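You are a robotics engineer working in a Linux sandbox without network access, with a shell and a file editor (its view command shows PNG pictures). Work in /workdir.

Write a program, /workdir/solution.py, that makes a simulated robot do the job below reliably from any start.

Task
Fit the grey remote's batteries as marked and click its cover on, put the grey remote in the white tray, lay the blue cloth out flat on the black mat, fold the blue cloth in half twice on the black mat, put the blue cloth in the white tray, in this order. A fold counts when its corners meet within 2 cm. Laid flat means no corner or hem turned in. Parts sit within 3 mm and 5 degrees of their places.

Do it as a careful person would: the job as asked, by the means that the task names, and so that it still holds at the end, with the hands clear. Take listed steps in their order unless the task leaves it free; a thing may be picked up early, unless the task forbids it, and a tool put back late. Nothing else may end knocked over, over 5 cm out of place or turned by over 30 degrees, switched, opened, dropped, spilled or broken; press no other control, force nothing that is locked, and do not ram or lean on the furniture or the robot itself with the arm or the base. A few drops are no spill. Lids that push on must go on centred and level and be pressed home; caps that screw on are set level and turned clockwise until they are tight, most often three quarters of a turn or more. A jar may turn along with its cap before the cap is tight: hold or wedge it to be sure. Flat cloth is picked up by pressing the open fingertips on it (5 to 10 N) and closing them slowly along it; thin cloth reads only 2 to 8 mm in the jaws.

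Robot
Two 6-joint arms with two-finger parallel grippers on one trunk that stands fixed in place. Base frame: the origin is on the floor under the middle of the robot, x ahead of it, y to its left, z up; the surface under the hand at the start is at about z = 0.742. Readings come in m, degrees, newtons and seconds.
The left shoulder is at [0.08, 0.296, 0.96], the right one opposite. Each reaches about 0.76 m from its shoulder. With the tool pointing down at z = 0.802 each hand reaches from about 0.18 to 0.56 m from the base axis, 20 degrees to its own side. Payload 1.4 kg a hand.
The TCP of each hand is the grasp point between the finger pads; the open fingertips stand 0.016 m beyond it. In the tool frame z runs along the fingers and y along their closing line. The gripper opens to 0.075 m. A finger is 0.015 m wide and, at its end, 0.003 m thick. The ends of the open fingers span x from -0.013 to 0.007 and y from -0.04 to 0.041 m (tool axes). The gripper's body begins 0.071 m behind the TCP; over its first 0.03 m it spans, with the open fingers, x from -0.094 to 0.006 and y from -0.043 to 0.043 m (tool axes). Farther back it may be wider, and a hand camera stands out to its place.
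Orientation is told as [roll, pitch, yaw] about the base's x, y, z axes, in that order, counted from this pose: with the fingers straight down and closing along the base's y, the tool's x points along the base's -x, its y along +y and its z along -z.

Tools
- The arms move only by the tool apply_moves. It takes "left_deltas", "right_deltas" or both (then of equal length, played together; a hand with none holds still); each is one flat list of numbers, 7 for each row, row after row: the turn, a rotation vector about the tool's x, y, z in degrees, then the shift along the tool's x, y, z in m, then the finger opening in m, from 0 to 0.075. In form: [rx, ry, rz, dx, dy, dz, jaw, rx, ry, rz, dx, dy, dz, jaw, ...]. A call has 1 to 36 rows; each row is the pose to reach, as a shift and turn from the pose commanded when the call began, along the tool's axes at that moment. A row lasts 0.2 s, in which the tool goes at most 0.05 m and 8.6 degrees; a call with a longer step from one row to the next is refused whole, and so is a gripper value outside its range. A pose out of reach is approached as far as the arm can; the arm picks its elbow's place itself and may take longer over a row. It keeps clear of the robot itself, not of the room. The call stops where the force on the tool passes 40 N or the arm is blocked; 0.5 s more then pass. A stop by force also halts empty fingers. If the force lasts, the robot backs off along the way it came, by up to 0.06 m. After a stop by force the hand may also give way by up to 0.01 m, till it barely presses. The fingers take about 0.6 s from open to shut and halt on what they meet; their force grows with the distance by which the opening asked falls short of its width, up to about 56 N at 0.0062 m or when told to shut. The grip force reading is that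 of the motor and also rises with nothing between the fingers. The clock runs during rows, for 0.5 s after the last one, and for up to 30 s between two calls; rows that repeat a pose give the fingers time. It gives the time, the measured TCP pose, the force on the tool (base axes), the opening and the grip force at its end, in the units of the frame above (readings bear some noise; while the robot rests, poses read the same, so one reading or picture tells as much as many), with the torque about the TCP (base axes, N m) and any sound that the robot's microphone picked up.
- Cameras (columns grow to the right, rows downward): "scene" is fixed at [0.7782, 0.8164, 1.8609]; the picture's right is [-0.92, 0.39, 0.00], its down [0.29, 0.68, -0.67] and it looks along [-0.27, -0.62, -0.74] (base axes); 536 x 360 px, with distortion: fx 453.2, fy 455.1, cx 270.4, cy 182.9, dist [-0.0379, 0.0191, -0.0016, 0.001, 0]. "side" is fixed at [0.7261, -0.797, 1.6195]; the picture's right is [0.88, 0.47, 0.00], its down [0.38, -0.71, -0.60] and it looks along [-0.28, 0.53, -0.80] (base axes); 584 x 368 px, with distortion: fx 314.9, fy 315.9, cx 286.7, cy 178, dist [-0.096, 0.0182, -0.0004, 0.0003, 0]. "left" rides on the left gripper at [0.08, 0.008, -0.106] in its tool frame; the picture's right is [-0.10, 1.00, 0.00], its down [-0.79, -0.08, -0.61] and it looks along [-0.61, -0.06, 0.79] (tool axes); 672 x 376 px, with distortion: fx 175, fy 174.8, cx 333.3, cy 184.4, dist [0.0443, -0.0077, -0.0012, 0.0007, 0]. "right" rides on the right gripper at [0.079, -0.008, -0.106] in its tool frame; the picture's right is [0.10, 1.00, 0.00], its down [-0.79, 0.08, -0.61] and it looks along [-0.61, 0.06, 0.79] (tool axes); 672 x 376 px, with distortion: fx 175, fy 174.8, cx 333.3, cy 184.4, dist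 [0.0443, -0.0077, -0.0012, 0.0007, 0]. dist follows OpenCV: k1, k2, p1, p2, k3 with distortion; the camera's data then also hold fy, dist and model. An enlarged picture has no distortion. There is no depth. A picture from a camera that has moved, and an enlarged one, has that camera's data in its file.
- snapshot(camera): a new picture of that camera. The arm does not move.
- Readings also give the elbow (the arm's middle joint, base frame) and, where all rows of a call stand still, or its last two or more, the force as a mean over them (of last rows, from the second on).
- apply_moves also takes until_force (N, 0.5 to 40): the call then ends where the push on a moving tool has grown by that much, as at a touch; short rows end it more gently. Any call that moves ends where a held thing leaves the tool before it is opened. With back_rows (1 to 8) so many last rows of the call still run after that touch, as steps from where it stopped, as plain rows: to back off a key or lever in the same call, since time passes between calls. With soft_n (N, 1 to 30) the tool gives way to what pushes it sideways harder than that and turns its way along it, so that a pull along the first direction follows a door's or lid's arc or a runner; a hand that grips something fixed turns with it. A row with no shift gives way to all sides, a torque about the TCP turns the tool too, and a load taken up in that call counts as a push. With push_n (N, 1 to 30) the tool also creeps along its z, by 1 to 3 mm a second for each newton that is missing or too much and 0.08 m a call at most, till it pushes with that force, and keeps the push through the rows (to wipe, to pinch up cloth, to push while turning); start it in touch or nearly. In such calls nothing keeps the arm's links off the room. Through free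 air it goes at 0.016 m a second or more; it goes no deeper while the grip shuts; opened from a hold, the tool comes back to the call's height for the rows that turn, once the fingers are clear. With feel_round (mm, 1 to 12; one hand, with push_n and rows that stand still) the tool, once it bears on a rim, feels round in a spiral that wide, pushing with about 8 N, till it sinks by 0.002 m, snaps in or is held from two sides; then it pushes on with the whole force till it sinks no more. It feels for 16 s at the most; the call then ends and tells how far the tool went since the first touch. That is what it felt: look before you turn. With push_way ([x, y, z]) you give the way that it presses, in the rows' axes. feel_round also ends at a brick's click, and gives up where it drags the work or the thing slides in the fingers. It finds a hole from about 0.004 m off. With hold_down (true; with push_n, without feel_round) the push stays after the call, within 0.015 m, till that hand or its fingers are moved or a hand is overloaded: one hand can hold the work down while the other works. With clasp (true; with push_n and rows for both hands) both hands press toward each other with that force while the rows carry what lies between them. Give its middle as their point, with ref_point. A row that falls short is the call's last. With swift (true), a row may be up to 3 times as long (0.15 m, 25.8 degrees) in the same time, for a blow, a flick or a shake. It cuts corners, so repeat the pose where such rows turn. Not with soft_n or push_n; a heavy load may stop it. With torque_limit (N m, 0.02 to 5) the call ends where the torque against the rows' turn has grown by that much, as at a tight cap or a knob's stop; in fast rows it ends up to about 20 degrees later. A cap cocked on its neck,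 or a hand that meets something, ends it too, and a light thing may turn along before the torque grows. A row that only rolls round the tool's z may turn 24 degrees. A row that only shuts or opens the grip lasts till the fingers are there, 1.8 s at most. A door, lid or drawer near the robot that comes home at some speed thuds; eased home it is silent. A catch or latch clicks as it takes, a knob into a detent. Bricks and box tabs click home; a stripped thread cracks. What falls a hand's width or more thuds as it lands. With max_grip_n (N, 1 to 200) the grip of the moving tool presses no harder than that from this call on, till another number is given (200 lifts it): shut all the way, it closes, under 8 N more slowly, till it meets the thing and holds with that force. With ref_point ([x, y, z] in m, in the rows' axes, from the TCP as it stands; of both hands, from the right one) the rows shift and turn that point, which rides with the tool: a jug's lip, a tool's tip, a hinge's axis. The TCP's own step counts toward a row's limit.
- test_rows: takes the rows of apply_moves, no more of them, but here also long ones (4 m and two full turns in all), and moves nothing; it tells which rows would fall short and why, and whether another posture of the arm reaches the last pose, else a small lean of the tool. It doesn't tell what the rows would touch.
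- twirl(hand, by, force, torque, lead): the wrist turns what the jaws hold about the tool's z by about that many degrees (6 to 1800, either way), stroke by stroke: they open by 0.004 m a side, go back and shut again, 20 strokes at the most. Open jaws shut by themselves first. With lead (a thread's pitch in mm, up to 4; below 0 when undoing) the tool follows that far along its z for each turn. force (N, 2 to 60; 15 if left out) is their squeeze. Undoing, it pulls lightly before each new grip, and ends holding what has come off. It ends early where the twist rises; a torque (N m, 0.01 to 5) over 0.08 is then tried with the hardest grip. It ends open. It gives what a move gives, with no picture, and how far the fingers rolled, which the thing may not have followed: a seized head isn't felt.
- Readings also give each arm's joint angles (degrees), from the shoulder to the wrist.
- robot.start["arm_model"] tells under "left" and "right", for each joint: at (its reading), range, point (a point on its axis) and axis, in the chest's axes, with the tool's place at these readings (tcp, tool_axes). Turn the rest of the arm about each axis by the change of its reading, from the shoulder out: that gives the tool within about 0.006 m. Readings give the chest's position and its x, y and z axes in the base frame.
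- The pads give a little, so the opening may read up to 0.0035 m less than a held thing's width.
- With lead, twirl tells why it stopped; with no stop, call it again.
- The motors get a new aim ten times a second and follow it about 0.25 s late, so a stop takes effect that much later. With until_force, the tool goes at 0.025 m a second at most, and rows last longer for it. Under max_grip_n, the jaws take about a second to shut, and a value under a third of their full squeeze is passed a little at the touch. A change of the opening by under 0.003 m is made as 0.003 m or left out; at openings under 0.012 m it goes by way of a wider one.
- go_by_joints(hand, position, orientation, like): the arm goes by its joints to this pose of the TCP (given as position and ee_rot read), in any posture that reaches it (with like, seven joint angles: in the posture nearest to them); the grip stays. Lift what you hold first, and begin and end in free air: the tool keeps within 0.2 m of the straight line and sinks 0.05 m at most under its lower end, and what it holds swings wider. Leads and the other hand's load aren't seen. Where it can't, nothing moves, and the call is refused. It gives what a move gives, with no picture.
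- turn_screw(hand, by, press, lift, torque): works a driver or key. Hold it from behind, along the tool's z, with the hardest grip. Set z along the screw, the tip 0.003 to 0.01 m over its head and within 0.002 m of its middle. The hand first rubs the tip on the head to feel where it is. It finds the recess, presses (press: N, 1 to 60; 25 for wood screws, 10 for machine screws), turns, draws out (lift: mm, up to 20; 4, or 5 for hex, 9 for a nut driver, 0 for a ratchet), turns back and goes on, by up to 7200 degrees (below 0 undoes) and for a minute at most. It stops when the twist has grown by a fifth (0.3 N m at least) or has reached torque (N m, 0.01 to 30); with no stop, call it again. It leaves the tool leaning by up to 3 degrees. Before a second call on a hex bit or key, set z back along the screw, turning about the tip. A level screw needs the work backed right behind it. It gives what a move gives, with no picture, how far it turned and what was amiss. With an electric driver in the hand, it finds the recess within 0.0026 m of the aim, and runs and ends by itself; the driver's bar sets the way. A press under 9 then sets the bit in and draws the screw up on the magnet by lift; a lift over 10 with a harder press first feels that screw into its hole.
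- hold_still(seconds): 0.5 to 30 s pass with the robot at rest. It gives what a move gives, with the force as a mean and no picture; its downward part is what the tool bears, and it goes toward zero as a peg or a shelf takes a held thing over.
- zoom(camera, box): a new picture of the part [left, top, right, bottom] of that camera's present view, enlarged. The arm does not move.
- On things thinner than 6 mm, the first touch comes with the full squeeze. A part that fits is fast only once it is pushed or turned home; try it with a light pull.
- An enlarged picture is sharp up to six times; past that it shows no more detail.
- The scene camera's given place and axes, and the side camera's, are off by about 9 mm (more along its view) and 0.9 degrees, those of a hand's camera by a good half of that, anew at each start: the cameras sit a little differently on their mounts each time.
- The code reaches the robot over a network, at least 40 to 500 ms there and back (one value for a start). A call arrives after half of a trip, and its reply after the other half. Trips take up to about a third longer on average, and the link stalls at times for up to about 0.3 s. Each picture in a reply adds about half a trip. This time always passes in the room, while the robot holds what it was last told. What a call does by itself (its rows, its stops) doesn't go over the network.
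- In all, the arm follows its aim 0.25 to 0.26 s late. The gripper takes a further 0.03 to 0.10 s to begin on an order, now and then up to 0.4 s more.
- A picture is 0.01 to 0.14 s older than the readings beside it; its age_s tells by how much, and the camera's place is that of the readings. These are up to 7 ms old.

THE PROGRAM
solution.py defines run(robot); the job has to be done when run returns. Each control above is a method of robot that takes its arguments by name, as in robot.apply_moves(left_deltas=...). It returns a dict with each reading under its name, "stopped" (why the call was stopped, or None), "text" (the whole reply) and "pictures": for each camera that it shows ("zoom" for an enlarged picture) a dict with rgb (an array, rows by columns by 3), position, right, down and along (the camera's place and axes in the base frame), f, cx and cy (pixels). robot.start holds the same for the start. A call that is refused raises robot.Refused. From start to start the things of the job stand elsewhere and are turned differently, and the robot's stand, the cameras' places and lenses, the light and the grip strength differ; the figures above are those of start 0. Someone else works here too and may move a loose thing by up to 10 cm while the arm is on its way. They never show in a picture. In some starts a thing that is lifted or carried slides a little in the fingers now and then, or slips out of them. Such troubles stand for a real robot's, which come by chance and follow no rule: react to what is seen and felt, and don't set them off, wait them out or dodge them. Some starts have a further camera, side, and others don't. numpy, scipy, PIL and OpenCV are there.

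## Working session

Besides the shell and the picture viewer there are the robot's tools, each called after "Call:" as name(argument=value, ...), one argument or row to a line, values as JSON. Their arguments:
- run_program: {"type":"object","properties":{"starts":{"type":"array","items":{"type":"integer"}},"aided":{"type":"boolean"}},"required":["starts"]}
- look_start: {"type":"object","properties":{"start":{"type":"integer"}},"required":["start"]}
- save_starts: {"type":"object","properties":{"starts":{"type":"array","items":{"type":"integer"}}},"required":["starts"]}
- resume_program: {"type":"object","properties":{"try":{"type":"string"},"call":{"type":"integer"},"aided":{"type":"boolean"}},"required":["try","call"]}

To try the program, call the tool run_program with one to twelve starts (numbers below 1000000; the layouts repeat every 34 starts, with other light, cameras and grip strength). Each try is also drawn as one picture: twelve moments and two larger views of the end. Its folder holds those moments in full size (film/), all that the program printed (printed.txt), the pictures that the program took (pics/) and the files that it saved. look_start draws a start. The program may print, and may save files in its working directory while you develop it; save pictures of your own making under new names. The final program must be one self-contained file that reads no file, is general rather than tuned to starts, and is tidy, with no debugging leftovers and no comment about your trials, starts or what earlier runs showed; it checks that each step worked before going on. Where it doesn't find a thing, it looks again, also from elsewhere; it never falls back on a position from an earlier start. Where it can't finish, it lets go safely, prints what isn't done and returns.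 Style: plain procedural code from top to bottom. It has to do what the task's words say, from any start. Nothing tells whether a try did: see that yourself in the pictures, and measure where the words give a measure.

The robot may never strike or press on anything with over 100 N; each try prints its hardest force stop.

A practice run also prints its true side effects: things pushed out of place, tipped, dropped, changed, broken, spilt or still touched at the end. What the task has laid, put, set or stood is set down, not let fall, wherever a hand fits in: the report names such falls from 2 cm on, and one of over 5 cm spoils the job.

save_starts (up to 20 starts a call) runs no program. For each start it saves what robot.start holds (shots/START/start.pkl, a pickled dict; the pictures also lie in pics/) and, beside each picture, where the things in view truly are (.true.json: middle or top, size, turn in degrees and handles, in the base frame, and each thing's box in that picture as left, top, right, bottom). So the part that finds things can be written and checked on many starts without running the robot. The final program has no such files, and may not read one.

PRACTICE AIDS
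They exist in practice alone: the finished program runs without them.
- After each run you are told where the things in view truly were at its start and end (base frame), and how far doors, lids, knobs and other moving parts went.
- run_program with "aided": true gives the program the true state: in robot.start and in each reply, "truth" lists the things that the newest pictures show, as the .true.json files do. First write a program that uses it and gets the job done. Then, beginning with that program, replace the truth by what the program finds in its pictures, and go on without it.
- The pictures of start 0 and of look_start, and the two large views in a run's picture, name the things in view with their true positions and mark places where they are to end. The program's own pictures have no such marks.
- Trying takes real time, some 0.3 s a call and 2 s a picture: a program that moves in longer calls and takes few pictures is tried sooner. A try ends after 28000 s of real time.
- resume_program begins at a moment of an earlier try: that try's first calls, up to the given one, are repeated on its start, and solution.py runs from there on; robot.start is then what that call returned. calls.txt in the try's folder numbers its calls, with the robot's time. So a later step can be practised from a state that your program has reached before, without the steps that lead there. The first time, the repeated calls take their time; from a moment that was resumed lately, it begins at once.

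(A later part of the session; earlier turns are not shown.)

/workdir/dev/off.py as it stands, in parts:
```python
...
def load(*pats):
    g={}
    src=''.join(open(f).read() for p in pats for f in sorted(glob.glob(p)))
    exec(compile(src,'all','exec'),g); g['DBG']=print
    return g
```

```bash
cd /workdir; cat src/40_parts.py
```

```text
# ---------------------------------------------------------------- fitting the rigid things to pictures

def shades_of(view):
    if not hasattr(view, "shades"):
        view.shades = shades(view)
    return view.shades


def block(xs, ys, zs, rounding=0, any_ground=False):
    """A box or a level rectangle, given in mm, that is paler than the ground around it unless any ground will do."""
    corners = box_corners(xs, ys, zs)
    if rounding:
        outward = np.sign(corners - corners.mean(0))[:, None]
        bulge = unit(box_corners(*[(0, 0.4, 1)] * 3)[1:])
        corners = (corners[:, None] + rounding * outward * (bulge - 1)).reshape(-1, 3)
    corners = corners / 1000

    def outline_from(eye):
        flat = (corners[:, :2] - eye[:2]) / (eye[2] - corners[:, 2:])
        return corners[cv2.convexHull(flat.astype(np.float32), returnPoints=False)[:, 0]]

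    return SimpleNamespace(shade="pale", outline=outline_from, any_ground=any_ground)


def red_sleeve(eye):
    """The outline of a battery's red part, as seen from a point given in the battery's own axes."""
    half = np.arccos(min(RADIUS / np.hypot(*eye[1:]), 1))
    front = np.arctan2(eye[2], eye[1]) + np.linspace(-half, half, 15)
    back = front[-1] + np.linspace(0, 2 * np.pi - 2 * half, 15) if eye[0] < SLEEVE[0] else front[::-1]
    return np.array([(x, RADIUS * np.cos(a), RADIUS * np.sin(a)) for x, arc in zip(SLEEVE, (back, front)) for a in arc])


def cap_shows(view, pose):
    """How plainly the sides of a battery's silver cap stand out where they should be, from 0 to 1."""
    eye = carry(inv(pose), place(view.pose))
    side = unit(np.cross(X, eye))
    seen, steps = shades_of(view), []
    for out in (side, -side):
        inner, outer = (project(view, carry(pose, np.outer(np.linspace(0.013, 0.022, 10), X) + out * (RADIUS + k))) for k in (-0.0018, 0.0012))
        steps.append(np.linalg.norm([weight * (sample(image, inner) - sample(image, outer))
                                     for image, weight in ((np.log(seen.light), 2), (seen.green, 18), (seen.blue, 12))], axis=0))
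    return np.minimum(np.nan_to_num(steps, nan=0.3), 1).mean()


def silhouette(view, pose, piece, spacing=5):
    """Points of a piece along its outline in a picture, their pixels and the inward normals."""
    corners = piece.outline(carry(inv(pose), place(view.pose)))
    corners = np.vstack([corners, corners[:1]])
    pixels = project(view, carry(pose, corners))
    if not np.isfinite(pixels).all():
        return np.zeros((0, 3)), np.zeros((0, 2)), np.zeros((0, 2))
    sides = np.diff(pixels, axis=0)
    length = np.r_[0, np.cumsum(np.linalg.norm(sides, axis=1))]
    stations = np.arange(spacing / 2, length[-1], spacing)
    points = np.column_stack([np.interp(stations, length, corners[:, k]) for k in range(3)])
    inward = np.sign(cv2.contourArea(pixels.astype(np.float32), True)) * np.array([-1, 1])
    return points, project(view, carry(pose, points)), unit(sides)[np.searchsorted(length, stations) - 1][:, ::-1] * inward


def piece_edges(view, pose, pieces, reach):
    """The edges found in a picture within `reach` metres of the pieces' outlines, and how many were looked for."""
    scale = view.lens.matrix[0, 0] / carry(inv(view.pose), place(pose))[2]
    rows, sought = [], 0
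    for piece in pieces:
        points, middle, normal = silhouette(view, pose, piece)
        image = getattr(shades_of(view), piece.shade)
        found, strength = find_edges(image, middle, normal, np.clip(np.round(reach * scale), 2, 40), piece.any_ground)
        rows.append(np.column_stack([points, found, normal, np.minimum(strength / 0.1, 1) / scale * 1000])[strength > 0.025])
        sought += np.isfinite(sample(image, middle)).sum()
    rows = np.vstack(rows)
    return (rows[:, :3], rows[:, 3:5], rows[:, 5:7]), rows[:, 7], sought


def line_up(views, pieces, pose, reach, yaws=(0,)):
    """The pose, shifted by up to `reach` over the table and turned by one of the yaws, at which most edges show."""
    steps = np.arange(-reach, reach + 1e-6, reach / 7)
    offsets, best = box_corners(steps, steps, [0]), (-np.inf, pose)
    for yaw in yaws:
        trial, score = pose @ turn(2, yaw), -np.linalg.norm(offsets, axis=1) / reach
        for view in views:
            across = 0.12 * reach * view.lens.matrix[0, 0] / carry(inv(view.pose), place(pose))[2]
            for piece in pieces:
                points, _, normal = silhouette(view, trial, piece, 8)
                pixels, image = project(view, carry(trial, points + offsets[:, None])), getattr(shades_of(view), piece.shade)
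                step = sample(image, pixels + across * normal) - sample(image, pixels - across * normal)
                score = score + np.nansum(np.clip((np.abs(step) if piece.any_ground else step) / 0.08, -0.3, 1), axis=1)
        if score.max() > best[0]:
            best = (score.max(), trial @ shift(offsets[score.argmax()]))
    return best[1]


def fit_pose(views, pieces, pose, spread, reaches=(0.003, 0.0015, 0.001, 0.0006)):
    """Refine a thing's pose on its edges. spread: how far it may be off, in mm and degrees along its own axes.

    Returns the pose and the share of the edges in view that agree with it."""
    step, spread = np.zeros(6), np.asarray(spread, float)

    def misses(step, reach):
        trial = pose @ nudge(step * spread)
        off = np.concatenate([edge_misses(view, trial, *edges) * weight for view, (edges, weight, _) in zip(views, sightings)])
        soft = 250 * reach
        return np.r_[np.sign(off) * np.sqrt(np.log1p((off / soft) ** 2)), step]

    for reach in reaches:
        sightings = [piece_edges(view, pose @ nudge(step * spread), pieces, reach) for view in views]
        fit = least_squares(misses, step, args=(reach,), max_nfev=15)
        step = fit.x
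    return pose @ nudge(step * spread), (np.abs(fit.fun[:-6]) < 0.9).sum() / max(sum(s[2] for s in sightings), 30)


# The remote and the cover have their origin under their middle, a battery in its middle with x toward plus.
BAY = 0.043  # the middle of the bay, along the remote
SLOT = 0.009  # each slot's distance from the remote's middle line
RADIUS, SLEEVE = 0.00715, (-0.025, 0.0105)  # a battery's radius, and where its red part begins and ends
SEAT = 0.0127  # the height of a fitted battery's axis
LID = shift(BAY, 0, 0.0106)  # the fitted cover's place
LABEL = block((-58.7, -8.7), (-11, 11), [22])
ENDS = ((-83.6, 12.2), (74.3, 86))  # the rounded body before and behind the bay
REMOTE = [LABEL, *(block(xs, (-24, 24), (0, 22), 5.3, any_ground=True) for xs in ENDS)]
OPEN_REMOTE = [LABEL, *(block(xs, (-24, 24), (0, 22), 5.3) for xs in ENDS),
               block((12.5, 16.8), (-16.5, 16.5), [17.3]), block((69.2, 73.5), (-16.5, 16.5), [17.3]),
               block((17, 69), (-1.35, 1.35), [12]), block((12, 74), (17, 23.5), [10.7]), block((12, 74), (-17, -23.5), [10.7])]
COVER = [block((-30.1, 30.1), (-23.6, 23.6), [11.4])]
BATTERY = [SimpleNamespace(shade="red", outline=red_sleeve, any_ground=False)]
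TRAY = [block((-155, 155), (-105, 105), (0, 25))]


# ---------------------------------------------------------------- finding the things on the table

CELL = 0.002
TABLE = np.stack([*np.meshgrid(np.arange(0.12, 0.8, CELL), np.arange(-0.74, 0.7, CELL))], -1)


def overhead(views, z):
    """Maps of the table as from above, at the height z: where it looks grey, red, white or black. 0 where unknown."""
    grid = np.dstack([TABLE, np.full(TABLE.shape[:2], z)])
    layers = []
    for view in views:
        seen, pixels = shades_of(view), project(view, grid)
        light, green, blue, red = (sample(getattr(seen, name), pixels) for name in ("light", "green", "blue", "red"))
        if (green > 0.05).sum() < 500:
            continue
        light /= np.median(light[green > 0.05])
        grey = np.minimum((0.045 - np.abs(green)) / 0.015, np.minimum((0.075 + blue) / 0.02, (light - 0.72) / 0.12))
        kinds = np.clip([grey, (red - 0.22) / 0.08, np.log(light) / 0.4 - 0.8, np.minimum((0.85 - light) / 0.1, (0.2 - red) / 0.05)], -1, 1)
        weight = (np.nan_to_num(blue, nan=1) < 0.075) * (2 if view.name in HANDS else 1)
        layers.append((np.nan_to_num(kinds) * weight, weight))
    return (sum(kinds for kinds, _ in layers) / (sum(weight for _, weight in layers) + 0.2)).astype(np.float32)


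def stencil(boxes, yaw):
    """A kernel that adds up the means over boxes, each given as (x0, x1, half width, weight) in metres."""
    reach = max(np.hypot(max(-x0, x1), half) for x0, x1, half, _ in boxes) // CELL + 1
    steps = np.arange(-reach, reach + 1) * CELL
    x, y = np.moveaxis(np.stack(np.meshgrid(steps, steps), -1) @ turn(2, yaw)[:2, :2], 2, 0)
    masks = [np.clip(np.minimum(np.minimum(x - x0, x1 - x), half - np.abs(y)) / CELL + 0.5, 0, 1) for x0, x1, half, _ in boxes]
    return sum(mask / mask.sum() * box[3] for mask, box in zip(masks, boxes)).astype(np.float32)


def best_match(parts, yaws, allowed, z):
    """The pose and score of the best fit of (map, boxes) pairs among the allowed cells."""
    rows, columns = np.nonzero(allowed)
    window = np.s_[max(rows.min() - 110, 0):rows.max() + 110, max(columns.min() - 110, 0):columns.max() + 110]
    best = (None, -np.inf)
    for yaw in yaws:
        scores = sum(cv2.filter2D(image[window], -1, stencil(boxes, yaw), borderType=cv2.BORDER_CONSTANT) for image, boxes in parts)
        _, score, _, (i, j) = cv2.minMaxLoc(scores, allowed[window].astype(np.uint8))
        if score > best[1]:
            best = (shift(*TABLE[window][j, i], z) @ turn(2, yaw), score)
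    return best


def within(pose, half_x, half_y):
    """The table's cells inside a rectangle about a pose."""
    return (np.abs((TABLE - pose[:2, 3]) @ turn(2, yaw_of(pose))[:2, :2]) < [half_x, half_y]).all(2)


def disc(diameter):
    return cv2.getStructuringElement(cv2.MORPH_ELLIPSE, (round(diameter / CELL) | 1,) * 2)


def spot_remote(views, allowed):
    """On the table the remote shows by its grey body, in the tray only by its label as a small white patch."""
    grey, red, white, _ = overhead(views, TABLE_Z + 0.02)
    label, body = (-0.0587, -0.0087, 0.011), (-0.075, 0.075, 0.021)
    small, large = (cv2.morphologyEx(cv2.blur(white, (3, 3)), cv2.MORPH_OPEN, disc(size)) for size in (0.014, 0.032))
    on_table = [(np.maximum(grey, red), [(-0.085, 0.085, 0.024, 1.6), (-0.093, 0.093, 0.033, -1.4)]), (white, [(*label, 0.6), (*body, -0.6)])]
    in_tray = [(small - large, [(*label, 1.0)]), (white, [(*body, -0.3), (*label, 0.1)]), (grey, [(*body, 0.4)])]
    tray = cv2.dilate(cv2.morphologyEx(grey, cv2.MORPH_OPEN, disc(0.08)), disc(0.03)) > 0
    matches = [best_match(parts, range(0, 360, 5), cells, TABLE_Z)
               for parts, cells in ((on_table, allowed & ~tray), (in_tray, allowed & tray)) if cells.any()]
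    return max(matches, key=lambda match: match[1])


def spot_cover(views, allowed, remote):
    body = within(remote, 0.088, 0.027) & ~within(remote @ LID, 0.031, 0.03)
    grey = np.where(body, -1, overhead(views, TABLE_Z + 0.011)[0]).astype(np.float32)
    return best_match([(grey, [(-0.0305, 0.0305, 0.024, 1.4), (-0.039, 0.039, 0.032, -1.2)])], range(0, 180, 5), allowed, TABLE_Z)


def spot_battery(views, allowed, fitted):
    grey, red, _, _ = overhead(views, TABLE_Z + 0.009)
    for pose in fitted:
        red[within(pose, 0.033, 0.013)] = -1
    parts = [(red, [(-0.025, 0.0105, 0.007, 0.85), (-0.031, 0.017, 0.012, -0.7)]), (grey, [(0.011, 0.024, 0.006, 0.04)])]
    return best_match(parts, range(0, 360, 10), allowed, TABLE_Z + 0.007)


def spot_tray(views, allowed):
    grey = overhead(views, TABLE_Z + 0.012)[0]
    return best_match([(grey, [(-0.155, 0.155, 0.105, 2.0), (-0.175, 0.175, 0.125, -1.8)])], range(0, 180, 4), allowed, TABLE_Z)


def printed_marks():
    """The drawing on a slot's floor, at 5 pixels a mm about the slot's middle, with its plus end on the right."""
    ink = np.zeros((61, 241), np.float32)
    for x0, x1, y0, y1 in ((-21.8, 18.7, -4.7, -4.7), (-21.8, 18.7, 4.7, 4.7), (-21.8, -21.8, -4.7, 4.7), (18.7, 18.7, -4.7, 4.7),
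                           (19, 21.4, -1.4, 1.4), (10.2, 15, 1, 1.6), (12.3, 12.9, -0.6, 3.2), (-18.7, -13, -0.2, 0.4)):
        ink[round(28.5 + 5 * y0):round(32.5 + 5 * y1), round(118.5 + 5 * x0):round(122.5 + 5 * x1)] = 1
    return cv2.GaussianBlur(ink, (0, 0), 1.5)


def read_marks(view, remote, slot):
    """How much better the slot's drawing fits with plus toward the remote's +x than the other way round."""
    x, y = np.meshgrid(np.arange(-128, 129) / 5000, np.arange(-38, 39) / 5000)
    floor = carry(remote, np.dstack([BAY + x, slot * SLOT + y, np.full(x.shape, 0.0055)]))
    light = np.log(np.nan_to_num(sample(shades_of(view).light, project(view, floor)), nan=1))
    light = np.uint8(np.clip(128 + 80 * (light - np.median(light)), 0, 255))
    ink = np.minimum(np.abs(light - cv2.medianBlur(light, 31).astype(np.float32)), 20)
    inner = np.s_[14:-14, :]
    scores = [cv2.matchTemplate(ink[inner], np.ascontiguousarray(marks[inner]), cv2.TM_CCOEFF_NORMED).max()
              for marks in (printed_marks(), printed_marks()[::-1, ::-1])]
    return scores[0] - scores[1]
```

```bash
cd /workdir; cat src/50_remote.py
```

```text
# ---------------------------------------------------------------- picking and placing

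# For each thing: the pieces that are fitted, the half size, how far a first guess may be off, the scores from which it
# counts as spotted and as made out, the fingertips' height in its frame, its width in the jaws, their opening and squeeze.
THINGS = {
    "remote": SimpleNamespace(pieces=REMOTE, half=(0.085, 0.024), spread=(4, 4, 3, 0.7, 0.7, 4), score=0.8, share=0.4,
                              tips=0.006, width=0.048, opening=0.064, squeeze=45),
    "cover": SimpleNamespace(pieces=COVER, half=(0.031, 0.024), spread=(4, 4, 3, 1, 1, 4), score=0.62, share=0.6,
                             tips=0.0035, width=0.048, opening=0.06, squeeze=35),
    "battery": SimpleNamespace(pieces=BATTERY, half=(0.025, 0.008), spread=(4, 4, 4, 0.01, 8, 8), score=0.3, share=0.65,
                               tips=-0.0035, width=0.0143, opening=0.026, squeeze=30),
    "tray": SimpleNamespace(pieces=TRAY, half=(0.155, 0.105), spread=(15, 15, 1, 0.2, 0.2, 5), score=0.45, share=0.3)}
CARRY = 0.036  # things are carried this high above the table
WIDE = (0.007, 0.004, 0.002, 0.001, 0.0006)  # the reaches of a fit that starts from a rough guess
TILT = 9  # a part goes into the remote one end first, at this angle


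def vantage_poses(hand):
    """Places from which a hand's camera sees its side of the table, the strip along the robot's platform included."""
    side = SIDE[hand]
    poses = [tool([x, side * y, z], side * yaw, lean) for x, y, z, yaw, lean in (
        (0.34, 0.38, 0.98, -80, 0), (0.37, 0.1, 0.98, 65, 0), (0.3, 0.2, 1.0, -10, 15), (0.4, 0.4, 0.98, 100, 5), (0.38, 0.02, 0.96, -60, 15))]
    return [pose for pose in poses if room(hand, pose) > 1]


def table_cells(views):
    """The cells of the green top and of the mat, without the neighbouring tables."""
    grid = np.dstack([TABLE, np.full(TABLE.shape[:2], TABLE_Z)])
    green = sum(np.nan_to_num(sample(shades_of(view).green, project(view, grid))) > 0.06 for view in views) > 0
    green = cv2.morphologyEx(green.astype(np.uint8), cv2.MORPH_OPEN, np.ones((5, 5))) | within(S.mat, 0.22, 0.22)
    _, labels, stats, _ = cv2.connectedComponentsWithStats(green)
    inside = carry(inv(S.mat), grid[labels == 1 + stats[1:, 4].argmax()])
    low, high = np.percentile(inside, 0.3, axis=0), np.percentile(inside, 99.7, axis=0)
    return within(S.mat @ shift((low + high) / 2), *(high - low)[:2] / 2)


def look_over(side=1):
    """Pictures of the mat and of the table to its left (1) or right (-1) from all cameras, as the arms stand."""
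    area = box_corners((0.17, 0.7), (S.mat[1, 3] - 0.25 * side, S.mat[1, 3] + 0.55 * side), [TABLE_Z])
    return [look_closely(name, area) for name in S.fixed] + [look(hand) for hand in HANDS]


def spot(name, views):
    if name == "tray":
        return spot_tray(views, S.table & ~within(S.mat, 0.2, 0.2))
    if name == "cover":
        return spot_cover(views, S.table, S.place["remote"])
    if name == "battery":
        return spot_battery(views, S.table, [S.place["remote"] @ seat(slot) for slot in S.filled if slot])
    return spot_remote(views, S.table)


def search(hand, name):
    """Find a thing on the table, looking from more and more places."""
    for each in HANDS:
        rise(each, 0.86)
    park(OTHER[hand])
    views = []
    for pose in vantage_poses(hand):
        travel(hand, pose, pause=2)
        views = views + look_over(SIDE[hand])
        for trial in (views, views[-2:]):
            pose, score = spot(name, trial)
            DBG('search', name, np.round(place(pose), 3), round(yaw_of(pose)), round(score, 2))
            if score > THINGS[name].score:
                S.place[name], S.views = pose, trial
                return pose
    raise Failed(f"the {name} was not found")


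def frame_of(name, pose, margin=0.012):
    half_x, half_y = np.add(THINGS[name].half, margin)
    return carry(pose, box_corners((-half_x, half_x), (-half_y, half_y), (0, 0.015)))


def upright(pose, up):
    """A battery's pose rolled about its axis so that its z is nearest to `up`."""
    local = pose[:3, :3].T @ up
    return pose @ turn(0, np.degrees(np.arctan2(-local[1], local[2])))


def make_out(name, view, pose):
    """The pose of a lying thing that fits the picture best, and the share of its edges that agree with it."""
    thing, fits = THINGS[name], []
    for guess in [pose] + [pose @ shift(sum(SLEEVE), 0, 0) @ turn(2, 180)] * (name == "battery"):
        guess = line_up([view], thing.pieces, guess, 0.012, (-6, -3, 0, 3, 6))
        fits.append(fit_pose([view], thing.pieces, guess, thing.spread, WIDE))
    if name == "remote":
        fits.append(fit_pose([view], thing.pieces, fit_pose([view], [LABEL], guess, thing.spread, WIDE)[0], thing.spread, WIDE[2:]))
    DBG('  fit', name, [round(float(f[1]), 2) for f in fits])
    return max(fits, key=lambda fit: fit[1] + (0.6 * cap_shows(view, fit[0]) if name == "battery" else 0))


def first(options, complaint):
    for option in options:
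        return option
    raise Failed(complaint)


def can_lower(hand, pose):
    return all(reachable(hand, shift(0, 0, up) @ pose) for up in (0, 0.025, 0.05))


def grasps(hand, name, pose):
    """The poses from which the hand can take a thing, the plainest first."""
    thing, found = THINGS[name], []
    for flip, pitch, roll in box_corners((0, 180), range(-36, 37, 6), range(-24, 25, 8) if name == "battery" else [0]):
        lift = 0.006 * abs(np.sin(np.radians(pitch))) + 0.005 * abs(np.sin(np.radians(roll)))
        grasp = pose @ shift(-0.004 if name == "remote" else 0, 0, 0) @ turn(0, roll) @ shift(0, 0, thing.tips + lift)
        grasp = grasp @ by_tips(tool([0, 0, 0], flip, pitch))
        q = joints_for(hand, grasp)
        if not np.isnan(q).any():
            found.append((abs(pitch) + 0.8 * abs(roll) + 0.03 * abs(q[5]) + 0.5 * max(40 - q[2], 0), grasp))
    found.sort(key=lambda entry: entry[0])
    return (grasp for _, grasp in found if can_lower(hand, grasp))


def in_hand(name, grasp, pose):
    held = inv(grasp) @ pose
    return upright(held, -Z) if name == "battery" else held


def plan(hand, name, pose, goals):
    """A grasp of the thing at `pose` with which the hand can also set it at one of the goals, and that goal."""
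    for grasp in grasps(hand, name, pose) if len(goals) else ():
        for goal in goals:
            down = goal @ inv(in_hand(name, grasp, pose))
            label_in_view = name != "cover" or down[:3, 0] @ S.place["remote"][:3, 0] < 0
            tilts = [0] if name == "remote" else [0, TILT, -TILT]
            if label_in_view and all(can_lower(hand, down @ turn(1, tilt)) for tilt in tilts):
                return grasp, goal
    return None, None


def look_pose(hand, grasp, back, height):
    """A pose above a grasp from which the camera has a clear sight of the thing."""
    pose = shift(0, 0, height) @ grasp @ shift(back, 0, 0)
    pose = shift(max(0.2 - place(pose @ mount(hand))[0], 0), 0, 0) @ pose
    inward = unit(at_height(SHOULDER[hand] - place(pose), 0))
    options = (shift(k * inward) @ pose for k in (0, 0.015, -0.015, 0.03, -0.03, 0.05, -0.05))
    return first((option for option in options if reachable(hand, option, 2)), f"the {hand} hand cannot look there")


def sight(hand, name, goals=()):
    """Go over a thing and measure its pose closely, searching anew if it is no longer where it was seen."""
    for _ in range(3):
        pose = search(hand, name) if S.place.get(name) is None else S.place[name]
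        grasp = plan(hand, name, pose, goals)[0]
        if grasp is None:
            grasp = first(grasps(hand, name, pose), f"the {hand} hand cannot take the {name}")
        rise(hand, 0.8)
        glide(hand, look_pose(hand, grasp, 0.03 if name == "remote" else 0, 0.055), THINGS[name].opening, pause=2)
        view = look_closely(hand, frame_of(name, pose))
        pose, share = make_out(name, view, pose)
        keep_fit(view, [(pose, name)])
        S.place[name] = pose if share > THINGS[name].share else None
        if S.place[name] is not None:
            return view
    raise Failed(f"the {name} could not be made out closely")


def holds(hand, name):
    return THINGS[name].width - 0.005 < gap(hand) < THINGS[name].width + 0.003


def pick(hand, name, grasp):
    """Take up the thing that has just been sighted."""
    thing, pose = THINGS[name], S.place[name]
    S.place[name] = None
    glide(hand, shift(0, 0, 0.035) @ grasp)
    go(hand, shift(0, 0, 0.018) @ grasp, step=0.01, pause=1)
    settle(hand, shift(0, 0, 0.018) @ grasp, 0.0015, 3)
    view = look_closely(hand, frame_of(name, pose))
    again, share = fit_pose([view], thing.pieces, pose, np.multiply(thing.spread, 0.4))
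    keep_fit(view, [(again, name)]); DBG('  again', np.round(place(inv(pose) @ again) * 1000, 1), round(share, 2))
    in_sight = np.isfinite(sample(shades_of(view).light, project(view, frame_of(name, pose, -0.004)))).mean() > 0.7
    if in_sight and share < thing.share / 2:
        raise Failed(f"the {name} has moved")
    go(hand, grasp, step=0.006, pause=1)
    settle(hand, grasp, 0.0018, 2); show(hand, 'at grasp')
    if place(now(hand))[2] - grasp[2, 3] > 0.0035:
        raise Failed(f"a finger landed on something beside the {name}")
    grip(hand, 0, 1, max_grip_n=thing.squeeze)
    held = inv(now(hand)) @ pose
    held[1, 3] = 0
    S.load = SimpleNamespace(hand=hand, name=name, held=upright(held, -Z) if name == "battery" else held, back=now(hand))
    if not (holds(hand, name) and go(hand, shift(0, 0, CARRY) @ aim(hand), step=0.012) and holds(hand, name)):
        raise Failed(f"the {name} did not come up in the fingers")


def check_load():
    if not holds(S.load.hand, S.load.name):
        raise Failed(f"the {S.load.name} slipped out of the fingers")


def release(wider=0.01):
    hand, S.load, width = S.load.hand, None, THINGS[S.load.name].width
    grip(hand, width + wider, 1)
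    rise(hand, 0.8)
    resync(hand)


def put_down(goal):
    """Carry the held thing to a place, see how it lies in the fingers by now, and set it down."""
    load = S.load
    glide(load.hand, shift(0, 0, CARRY) @ goal @ inv(load.held), pause=1)
    check_load()
    pose = now(load.hand) @ load.held
    view = look_closely(load.hand, frame_of(load.name, pose))
    pose, share = fit_pose([view], THINGS[load.name].pieces, pose, (5, 0.5, 2, 0.3, 3, 0.7), WIDE)
    keep_fit(view, [(pose, load.name)]); DBG('  slid', np.round(place(inv(load.held) @ inv(now(load.hand)) @ pose) * 1000, 1))
    if share > THINGS[load.name].share / 2 and load.name != "battery":
        load.held = inv(now(load.hand)) @ pose
    down = goal @ inv(load.held)
    go(load.hand, shift(0, 0, 0.026) @ down, shift(0, 0, -0.002) @ down, step=0.008, pause=1); show(load.hand, 'put down')
    check_load()
    S.place[load.name] = goal
    release()


def recover():
    """After a mishap: take what is still held back to where it came from, let go and lift the hands clear."""
    load = S.load
    if load and holds(load.hand, load.name):
        try:
            rise(load.hand, load.back[2, 3] - TIP + CARRY)
            glide(load.hand, shift(0, 0, CARRY) @ load.back)
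            go(load.hand, load.back, step=0.008, pause=1)
        except Failed as trouble:
            print(trouble)
    if load:
        release()
    for hand in HANDS:
        rise(hand, 0.84)


def attempt(step, *arguments, tries=5):
    """Do a step, starting it afresh after each mishap."""
    for _ in range(tries):
        try:
            return step(*arguments)
        except Failed as trouble:
            print(f"{trouble}; trying again"); DBG('MISHAP', trouble)
            recover()
    raise Failed(f"too many mishaps")


def work_spots(name):
    """Free places on the mat for a thing, lying across the left arm's reach, the handiest first."""
    taken = overhead(S.views, MAT_Z + 0.006)[3] < -0.3
    taken &= within(S.mat, 0.2, 0.2) & ~within(S.place[name], *np.add(THINGS[name].half, 0.02))
    if name != "remote" and S.place.get("remote") is not None:
        taken |= within(S.place["remote"], 0.095, 0.035)
    taken = np.insert(TABLE[cv2.erode(taken.astype(np.uint8), np.ones((3, 3))) > 0], 2, 0, 1)
    half, spots = np.array(THINGS[name].half), []
    for x, y, turned in box_corners(*[np.arange(-0.18, 0.19, 0.02)] * 2, (-110, -90, -70, 70, 90, 110)):
        point = carry(S.mat, [x, y, 0.007 if name == "battery" else 0])
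        pose = shift(point) @ turn(2, heading(point - SHOULDER["left"]) + turned)
        if np.abs(carry(inv(S.mat), frame_of(name, pose, 0.008))[:, :2]).max() < MAT_SIZE / 2:
            spots.append((np.hypot(point[0] - 0.36, point[1] - 0.02) + 0.001 * abs(abs(turned) - 90), pose))
    spots.sort(key=lambda entry: entry[0])
    return [pose for _, pose in spots[:400] if not (np.abs(carry(inv(pose), taken)[:, :2]) < half + 0.025).all(1).any()][:30]


def move_to_mat(hand, name):
    """Move the thing that has just been sighted to a handy place on the mat."""
    grasp, goal = plan(hand, name, S.place[name], work_spots(name))
    if grasp is None:
        raise Failed(f"there is no free place for the {name}")
    pick(hand, name, grasp)
    put_down(goal)


def fetch(hand, name, goals):
    """Take a thing up so that it can be set at one of the goals, shifting it to a handier place first if need be."""
    for _ in range(2):
        sight(hand, name, goals)
        grasp, goal = plan(hand, name, S.place[name], goals)
        if grasp is not None:
            pick(hand, name, grasp)
            return goal
        move_to_mat(hand, name)
    raise Failed(f"the {name} cannot be taken in a fitting way")


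# ---------------------------------------------------------------- the remote

def seat(slot):
    """A battery's place in the slot (1 or -1), turned as that slot's marks say."""
    return shift(BAY, slot * SLOT, SEAT) @ turn(2, 0 if S.marks[slot] > 0 else 180)


def handy(remote):
    """Whether the remote lies wholly on the mat, with room for the left hand to work on it from either end."""
    on_mat = np.abs(carry(inv(S.mat), frame_of("remote", remote, 0))[:, :2]).max() < MAT_SIZE / 2
    bay = remote @ shift(BAY, 0, 0.03)
    return on_mat and all(can_lower("left", bay @ tool([0, 0, 0], flip)) for flip in (0, 180))


def ready_remote():
    """Sight the remote and, if it doesn't lie handy, move it."""
    view = sight("left", "remote")
    if not handy(S.place["remote"]):
        move_to_mat("left", "remote")
        view = sight("left", "remote")
    return view


def read_slots():
    """Read the way round that each slot's drawing asks for, looking from more places till it is plain."""
    view = ready_remote()
    S.marks = {1: 0.0, -1: 0.0}
    for flip, back in ((0, 0), (180, 0), (0, 0.03), (180, 0.03), (0, -0.03)):
        for slot in S.marks:
            S.marks[slot] += read_marks(view, S.place["remote"], slot)
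        DBG('marks', S.marks)
        if min(np.abs(list(S.marks.values()))) > 0.12:
            return
        glide("left", look_pose("left", S.place["remote"] @ tool([BAY, 0, 0.025], flip), back, 0.04), pause=2)
        view = look_closely("left", frame_of("remote", S.place["remote"]))
        S.place["remote"], _ = make_out("remote", view, S.place["remote"])
    raise Failed("the marks in the remote could not be read")


def without(view, name, pose):
    """The same view, with what a held thing hides left out."""
    mask = np.zeros(view.rgb.shape[:2], np.uint8)
    half_x, half_y = THINGS[name].half
    cover_up(mask, view, carry(pose, box_corners((-half_x, half_x), (-half_y, half_y), (-0.006, 0.006) if name == "battery" else (0, 0.012))))
    seen = SimpleNamespace(pale=np.where(cv2.dilate(mask, np.ones((5, 5))), np.nan, shades_of(view).pale))
    return SimpleNamespace(pose=view.pose, lens=view.lens, shades=seen)


def look_past_load():
    """Pictures of the held part and the remote under it: one with the part, and all of them without it."""
    load, remote = S.load, S.place["remote"]
    part = now(load.hand) @ load.held
    frames = [np.vstack([frame_of(load.name, part, 0.005), carry(remote, box_corners((0.005, 0.09), (-0.025, 0.025), [0.015]))])]
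    if load.name == "cover":
        frames.append(carry(remote, box_corners((-0.06, 0.01), (-0.02, 0.02), [0.022])))
    views = [look_closely(load.hand, frame) for frame in frames]
    return views[0], [without(view, load.name, part) for view in views]


def locate_remote(views, guess, reach):
    """The remote's pose under the held part. The cover hides the bay, so there the label leads."""
    spread = (2, 2, 1.5, 0.3, 0.3, 1.5)
    if S.load.name == "cover":
        guess, _ = fit_pose(views, [LABEL], line_up(views, [LABEL], guess, reach, (-3, 0, 3)), spread)
        return fit_pose(views, OPEN_REMOTE, guess, spread, (0.0012, 0.0006))
    return fit_pose(views, OPEN_REMOTE, line_up(views, OPEN_REMOTE, guess, reach, (-3, 0, 3)), spread, (0.002, 0.001, 0.0006))


def measure_both(goal):
    """Measure the held part and the remote under it in the same picture."""
    load = S.load
    check_load()
    view, bare = look_past_load()
    part, share = fit_pose([view], THINGS[load.name].pieces, now(load.hand) @ load.held, (3, 0.5, 1, 0.3, 2, 1), WIDE)
    remote, agreed = locate_remote(bare, S.place["remote"], 0.006)
    keep_fit(view, [(part, load.name), (remote, 'remote')])
    DBG('  over remote', np.round(place(inv(S.place['remote']) @ remote) * 1000, 1), round(agreed, 2), 'held', np.round(place(inv(now(load.hand)) @ part) * 1000, 1), round(share, 2))
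    if share < 0.28 or agreed < 0.35:
        S.place["remote"] = None
        raise Failed(f"the {load.name} or the remote is not where it should be")
    load.held, S.place["remote"] = in_hand(load.name, now(load.hand), part), remote


def over(goal, along, height, tilt):
    """The tool pose that holds the load near its place on the remote, with the end toward the remote's +x tilted down."""
    middle = shift(place(goal))
    return S.place["remote"] @ shift(along, 0, height) @ middle @ turn(1, tilt) @ inv(middle) @ goal @ inv(S.load.held)


def snapped():
    return any("snap" in sound or "click" in sound for sound in S.heard)


def lay_in(goal, short, force):
    """Dip one end of the held part into the bay, slide it up to the bay's end, level it, press on it and let go."""
    hand = S.load.hand
    glide(hand, over(goal, -short, 0.036, 0))
    go(hand, over(goal, -short, 0.028, TILT), step=0.008, pause=1)
    measure_both(goal)
    go(hand, over(goal, -short, 0.019, TILT), step=0.005, pause=1)
    settle(hand, over(goal, -short, 0.019, TILT), 0.0008, 4)
    S.heard.clear()
    go(hand, over(goal, -short, 0.0105, TILT), step=0.003, pause=1); rec('dipped', goal)
    go(hand, over(goal, 0.003, 0.0105, TILT), step=0.002); rec('slid', goal)
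    go(hand, *(over(goal, 0.003 + 0.002 * k, 0.0105 - 0.006 * k, TILT * (1 - k)) for k in np.linspace(0.2, 1, 5))); rec('level', goal)
    go(hand, over(goal, 0.003, -0.003, 0), step=0.002, pause=1); rec('down', goal)
    press(hand, force)
    press(hand, 0); rec('pressed %d' % force, goal)
    release(0.005)


def thumb(point, opening, force):
    """Press on a point of the remote with the fingertips."""
    poses = [S.place["remote"] @ shift(point) @ by_tips(tool([0, 0, 0], flip)) @ shift(0.003, 0, 0) for flip in (0, 180)]
    pose = min(poses, key=lambda pose: np.linalg.norm(twist_of(inv(aim("left")) @ pose)) + 999 * (not can_lower("left", pose)))
    glide("left", shift(0, 0, 0.03) @ pose, opening)
    go("left", shift(0, 0, 0.012) @ pose, step=0.006, pause=1)
    settle("left", shift(0, 0, 0.012) @ pose, 0.001, 4)
    go("left", shift(0, 0, -0.004) @ pose, step=0.003, pause=1); show("left", 'thumb')
    press("left", force); show("left", 'pressing')
    press("left", 0)
    rise("left", 0.8)
    resync("left")


def laid_at(view, name, goal):
    """The pose of a part that was laid into the remote, or None, and how far its ends are from their places, in mm."""
    there, pieces = S.place["remote"] @ goal, THINGS[name].pieces
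    spread = (1, 1, 4, 0.01, 3, 2) if name == "battery" else (2, 3, 3, 2, 3, 2)
    guesses = [line_up([view], pieces, shift(0, 0, up) @ there, 0.004) for up in (0, 0.006)]
    pose, share = max((fit_pose([view], pieces, guess, spread, WIDE[2:]) for guess in guesses), key=lambda fit: fit[1])
    ends = np.outer((-1, 1), X) * THINGS[name].half[0]
    off = 1000 * np.abs(carry(inv(there) @ pose, ends) - ends).max(0)
    keep_fit(view, [(pose, name), (S.place["remote"], 'remote')]); DBG('  fitted', name, np.round(place(inv(there) @ pose) * 1000, 1), np.round(off, 1), round(share, 2), snapped()); tparts()
    return pose if share > 0.3 else None, off


def fit_part(name, slot):
    """Lay a battery into its slot (1 or -1) or the cover on the bay (0), and press it till it has clicked home."""
    goals, short, force, top, opening = (([seat(slot)], 0.0035, 8, SEAT + RADIUS, 0.005) if slot else
                                         ([LID, LID @ turn(2, 180)], 0.006, 18, 0.022, 0.025))
    if S.place.get("remote") is None:
        ready_remote()
    if slot not in S.filled:
        goal = fetch("left", name, [S.place["remote"] @ goal for goal in goals])
        lay_in(inv(S.place["remote"]) @ goal, short, force)
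        S.filled.append(slot)
    for presses in range(4):
        pose, off = laid_at(ready_remote(), name, goals[0])
        looks_home = pose is not None and (off[1] if slot and snapped() else off.max()) < 2.5
        if looks_home and presses >= (1 if snapped() else 3):
            return
        if presses == 3 or not snapped() and (pose is None or off[1] > 3 or off[2] > 12 - 4 * min(presses, 1)):
            break
        thumb([BAY, slot * SLOT, top], opening, 20 + 2 * presses)
    if not snapped():
        S.filled.remove(slot)
        S.place[name] = pose
    raise Failed(f"the {name} is not home")


def see_tray(guess):
    """The tray's pose as the cameras now show it, with its x toward the end that is nearer to the right arm."""
    views = look_over(-1)
    guesses = [guess, spot("tray", views)[0]]
    tray, share = max((fit_pose(views, TRAY, guess, THINGS["tray"].spread, (0.025, 0.012, 0.006)) for guess in guesses), key=lambda fit: fit[1])
    keep_fit(views[-1], [(tray, 'tray')]); DBG('tray', place(tray), yaw_of(tray), share)
    if share < THINGS["tray"].share:
        raise Failed("the tray could not be made out")
    S.place["tray"] = tray if tray[:3, 0] @ (SHOULDER["right"] - place(tray)) > 0 else tray @ turn(2, 180)
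    return S.place["tray"]


def find_tray():
    """Spot the tray and fit its outline from above."""
    tray = search("right", "tray")
    reach = unit(at_height(place(tray) - SHOULDER["right"], 0))
    options = (tool(at_height(place(tray) - reach * back, z), heading(reach), 5) for back in (0.03, 0.06, 0.1, 0.14) for z in (1.0, 0.95))
    travel("right", first((pose for pose in options if reachable("right", pose)), "the tray is out of reach"), pause=2)
    return see_tray(tray)


def tray_has_moved():
    before = S.place["tray"]
    corners = frame_of("tray", before), frame_of("tray", see_tray(before))
    return np.linalg.norm(corners[0][:, None] - corners[1], axis=2).min(1).max() > 0.016


def stow_remote():
    """Set the remote across one end of the tray, the near one if the arm can."""
    tray = find_tray()
    goals = [tray @ shift(along, 0, 0.004) @ turn(2, yaw) for along in (0.103, 0.09, -0.103, 0.075, -0.08) for yaw in (90, -90)]
    for goals in (goals[:2], goals[:6], goals):
        if S.place.get("remote") is None:
            search("right", "remote")
        if plan("right", "remote", S.place["remote"], goals)[0] is not None:
            break
    goal = fetch("right", "remote", goals)
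    glide("right", shift(0, 0, CARRY) @ goal @ inv(S.load.held), pause=1)
    if tray_has_moved():
        raise Failed("the tray has moved")
    put_down(goal)
    sight("right", "remote")
    inside = carry(inv(see_tray(tray)), frame_of("remote", S.place["remote"], 0))
    DBG('in tray', np.round(inside[::2], 3).tolist())
    if (np.abs(inside) > [0.155, 0.105, 0.03]).any():
        raise Failed("the remote does not lie in the tray")
```

```bash
cd /workdir
cat dev/t4.py | head -30; ls runs/086_start22 | head -50 | tr '\n' ' '; python3 - <<'E'
import pickle,glob
from types import SimpleNamespace
d=pickle.load(open(sorted(glob.glob('/workdir/runs/086_start22/*.sv'))[-1],'rb'))
print(d[2])
E
```

```text
exec(open('/workdir/solution.py').read())
import glob
for st in(0,3,15,18):
    S.__dict__.update(pickle.load(open(f'runs/083_start{st}/cal.pkl','rb')))
    for f in sorted(glob.glob(f'runs/083_start{st}/s0*.sv'))[1:]:
        c=pickle.load(open(f,'rb'))[0]
        if np.abs(c.middle-place(S.mat))[:2].max()>.2: continue
        t=time.time();p=best_pair(c,[])
        print(st,f[-7:-3],round(time.time()-t,1),p and (round(p.cost,2),p.first,[([k.tip is s.tip for k in c.corners].index(True),round(s.yaw)) for s in p.scoops.values()]))
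for sp in(.15,.18,.21,.24,.27): print(sp,[round(arms_apart(hold_poses(station([x,-.1,0],h,f,sp),HANDS)),3) for x,h,f in((.45,.09,0),(.45,.09,60),(.45,.09,-90),(.45,.33,0),(.33,.01,0))])
cal.pkl calls.txt end.pkl f01.png f01.view f02.png f02.view f03.png f03.view f04.png f04.view f05.png f05.view f06.png f06.view f07.png f07.view f08.png f08.view f09.png f09.view f10.png f10.view f11.png f11.view f12.png f12.view f13.png f13.view f14.png f14.view f15.png f15.view f16.png f16.view f17.png f17.view f18.png f18.view f19.png f19.view f20.png f20.view f21.png f21.view f22.png f22.view f23.png f23.view f24.png [{'name': 'blue cloth', 'centre': [0.416, -0.146, 0.749], 'corners': [[0.504, -0.078, 0.743], [0.347, -0.059, 0.752], [0.346, -0.236, 0.75], [0.497, -0.221, 0.743]], 'top_z': 0.78, 'own_corners': [[0.346, -0.236, 0.75], [0.34, -0.213, 0.745], [0.344, -0.212, 0.743], [0.342, -0.203, 0.753]], 'lies_open': 0.26}]
```

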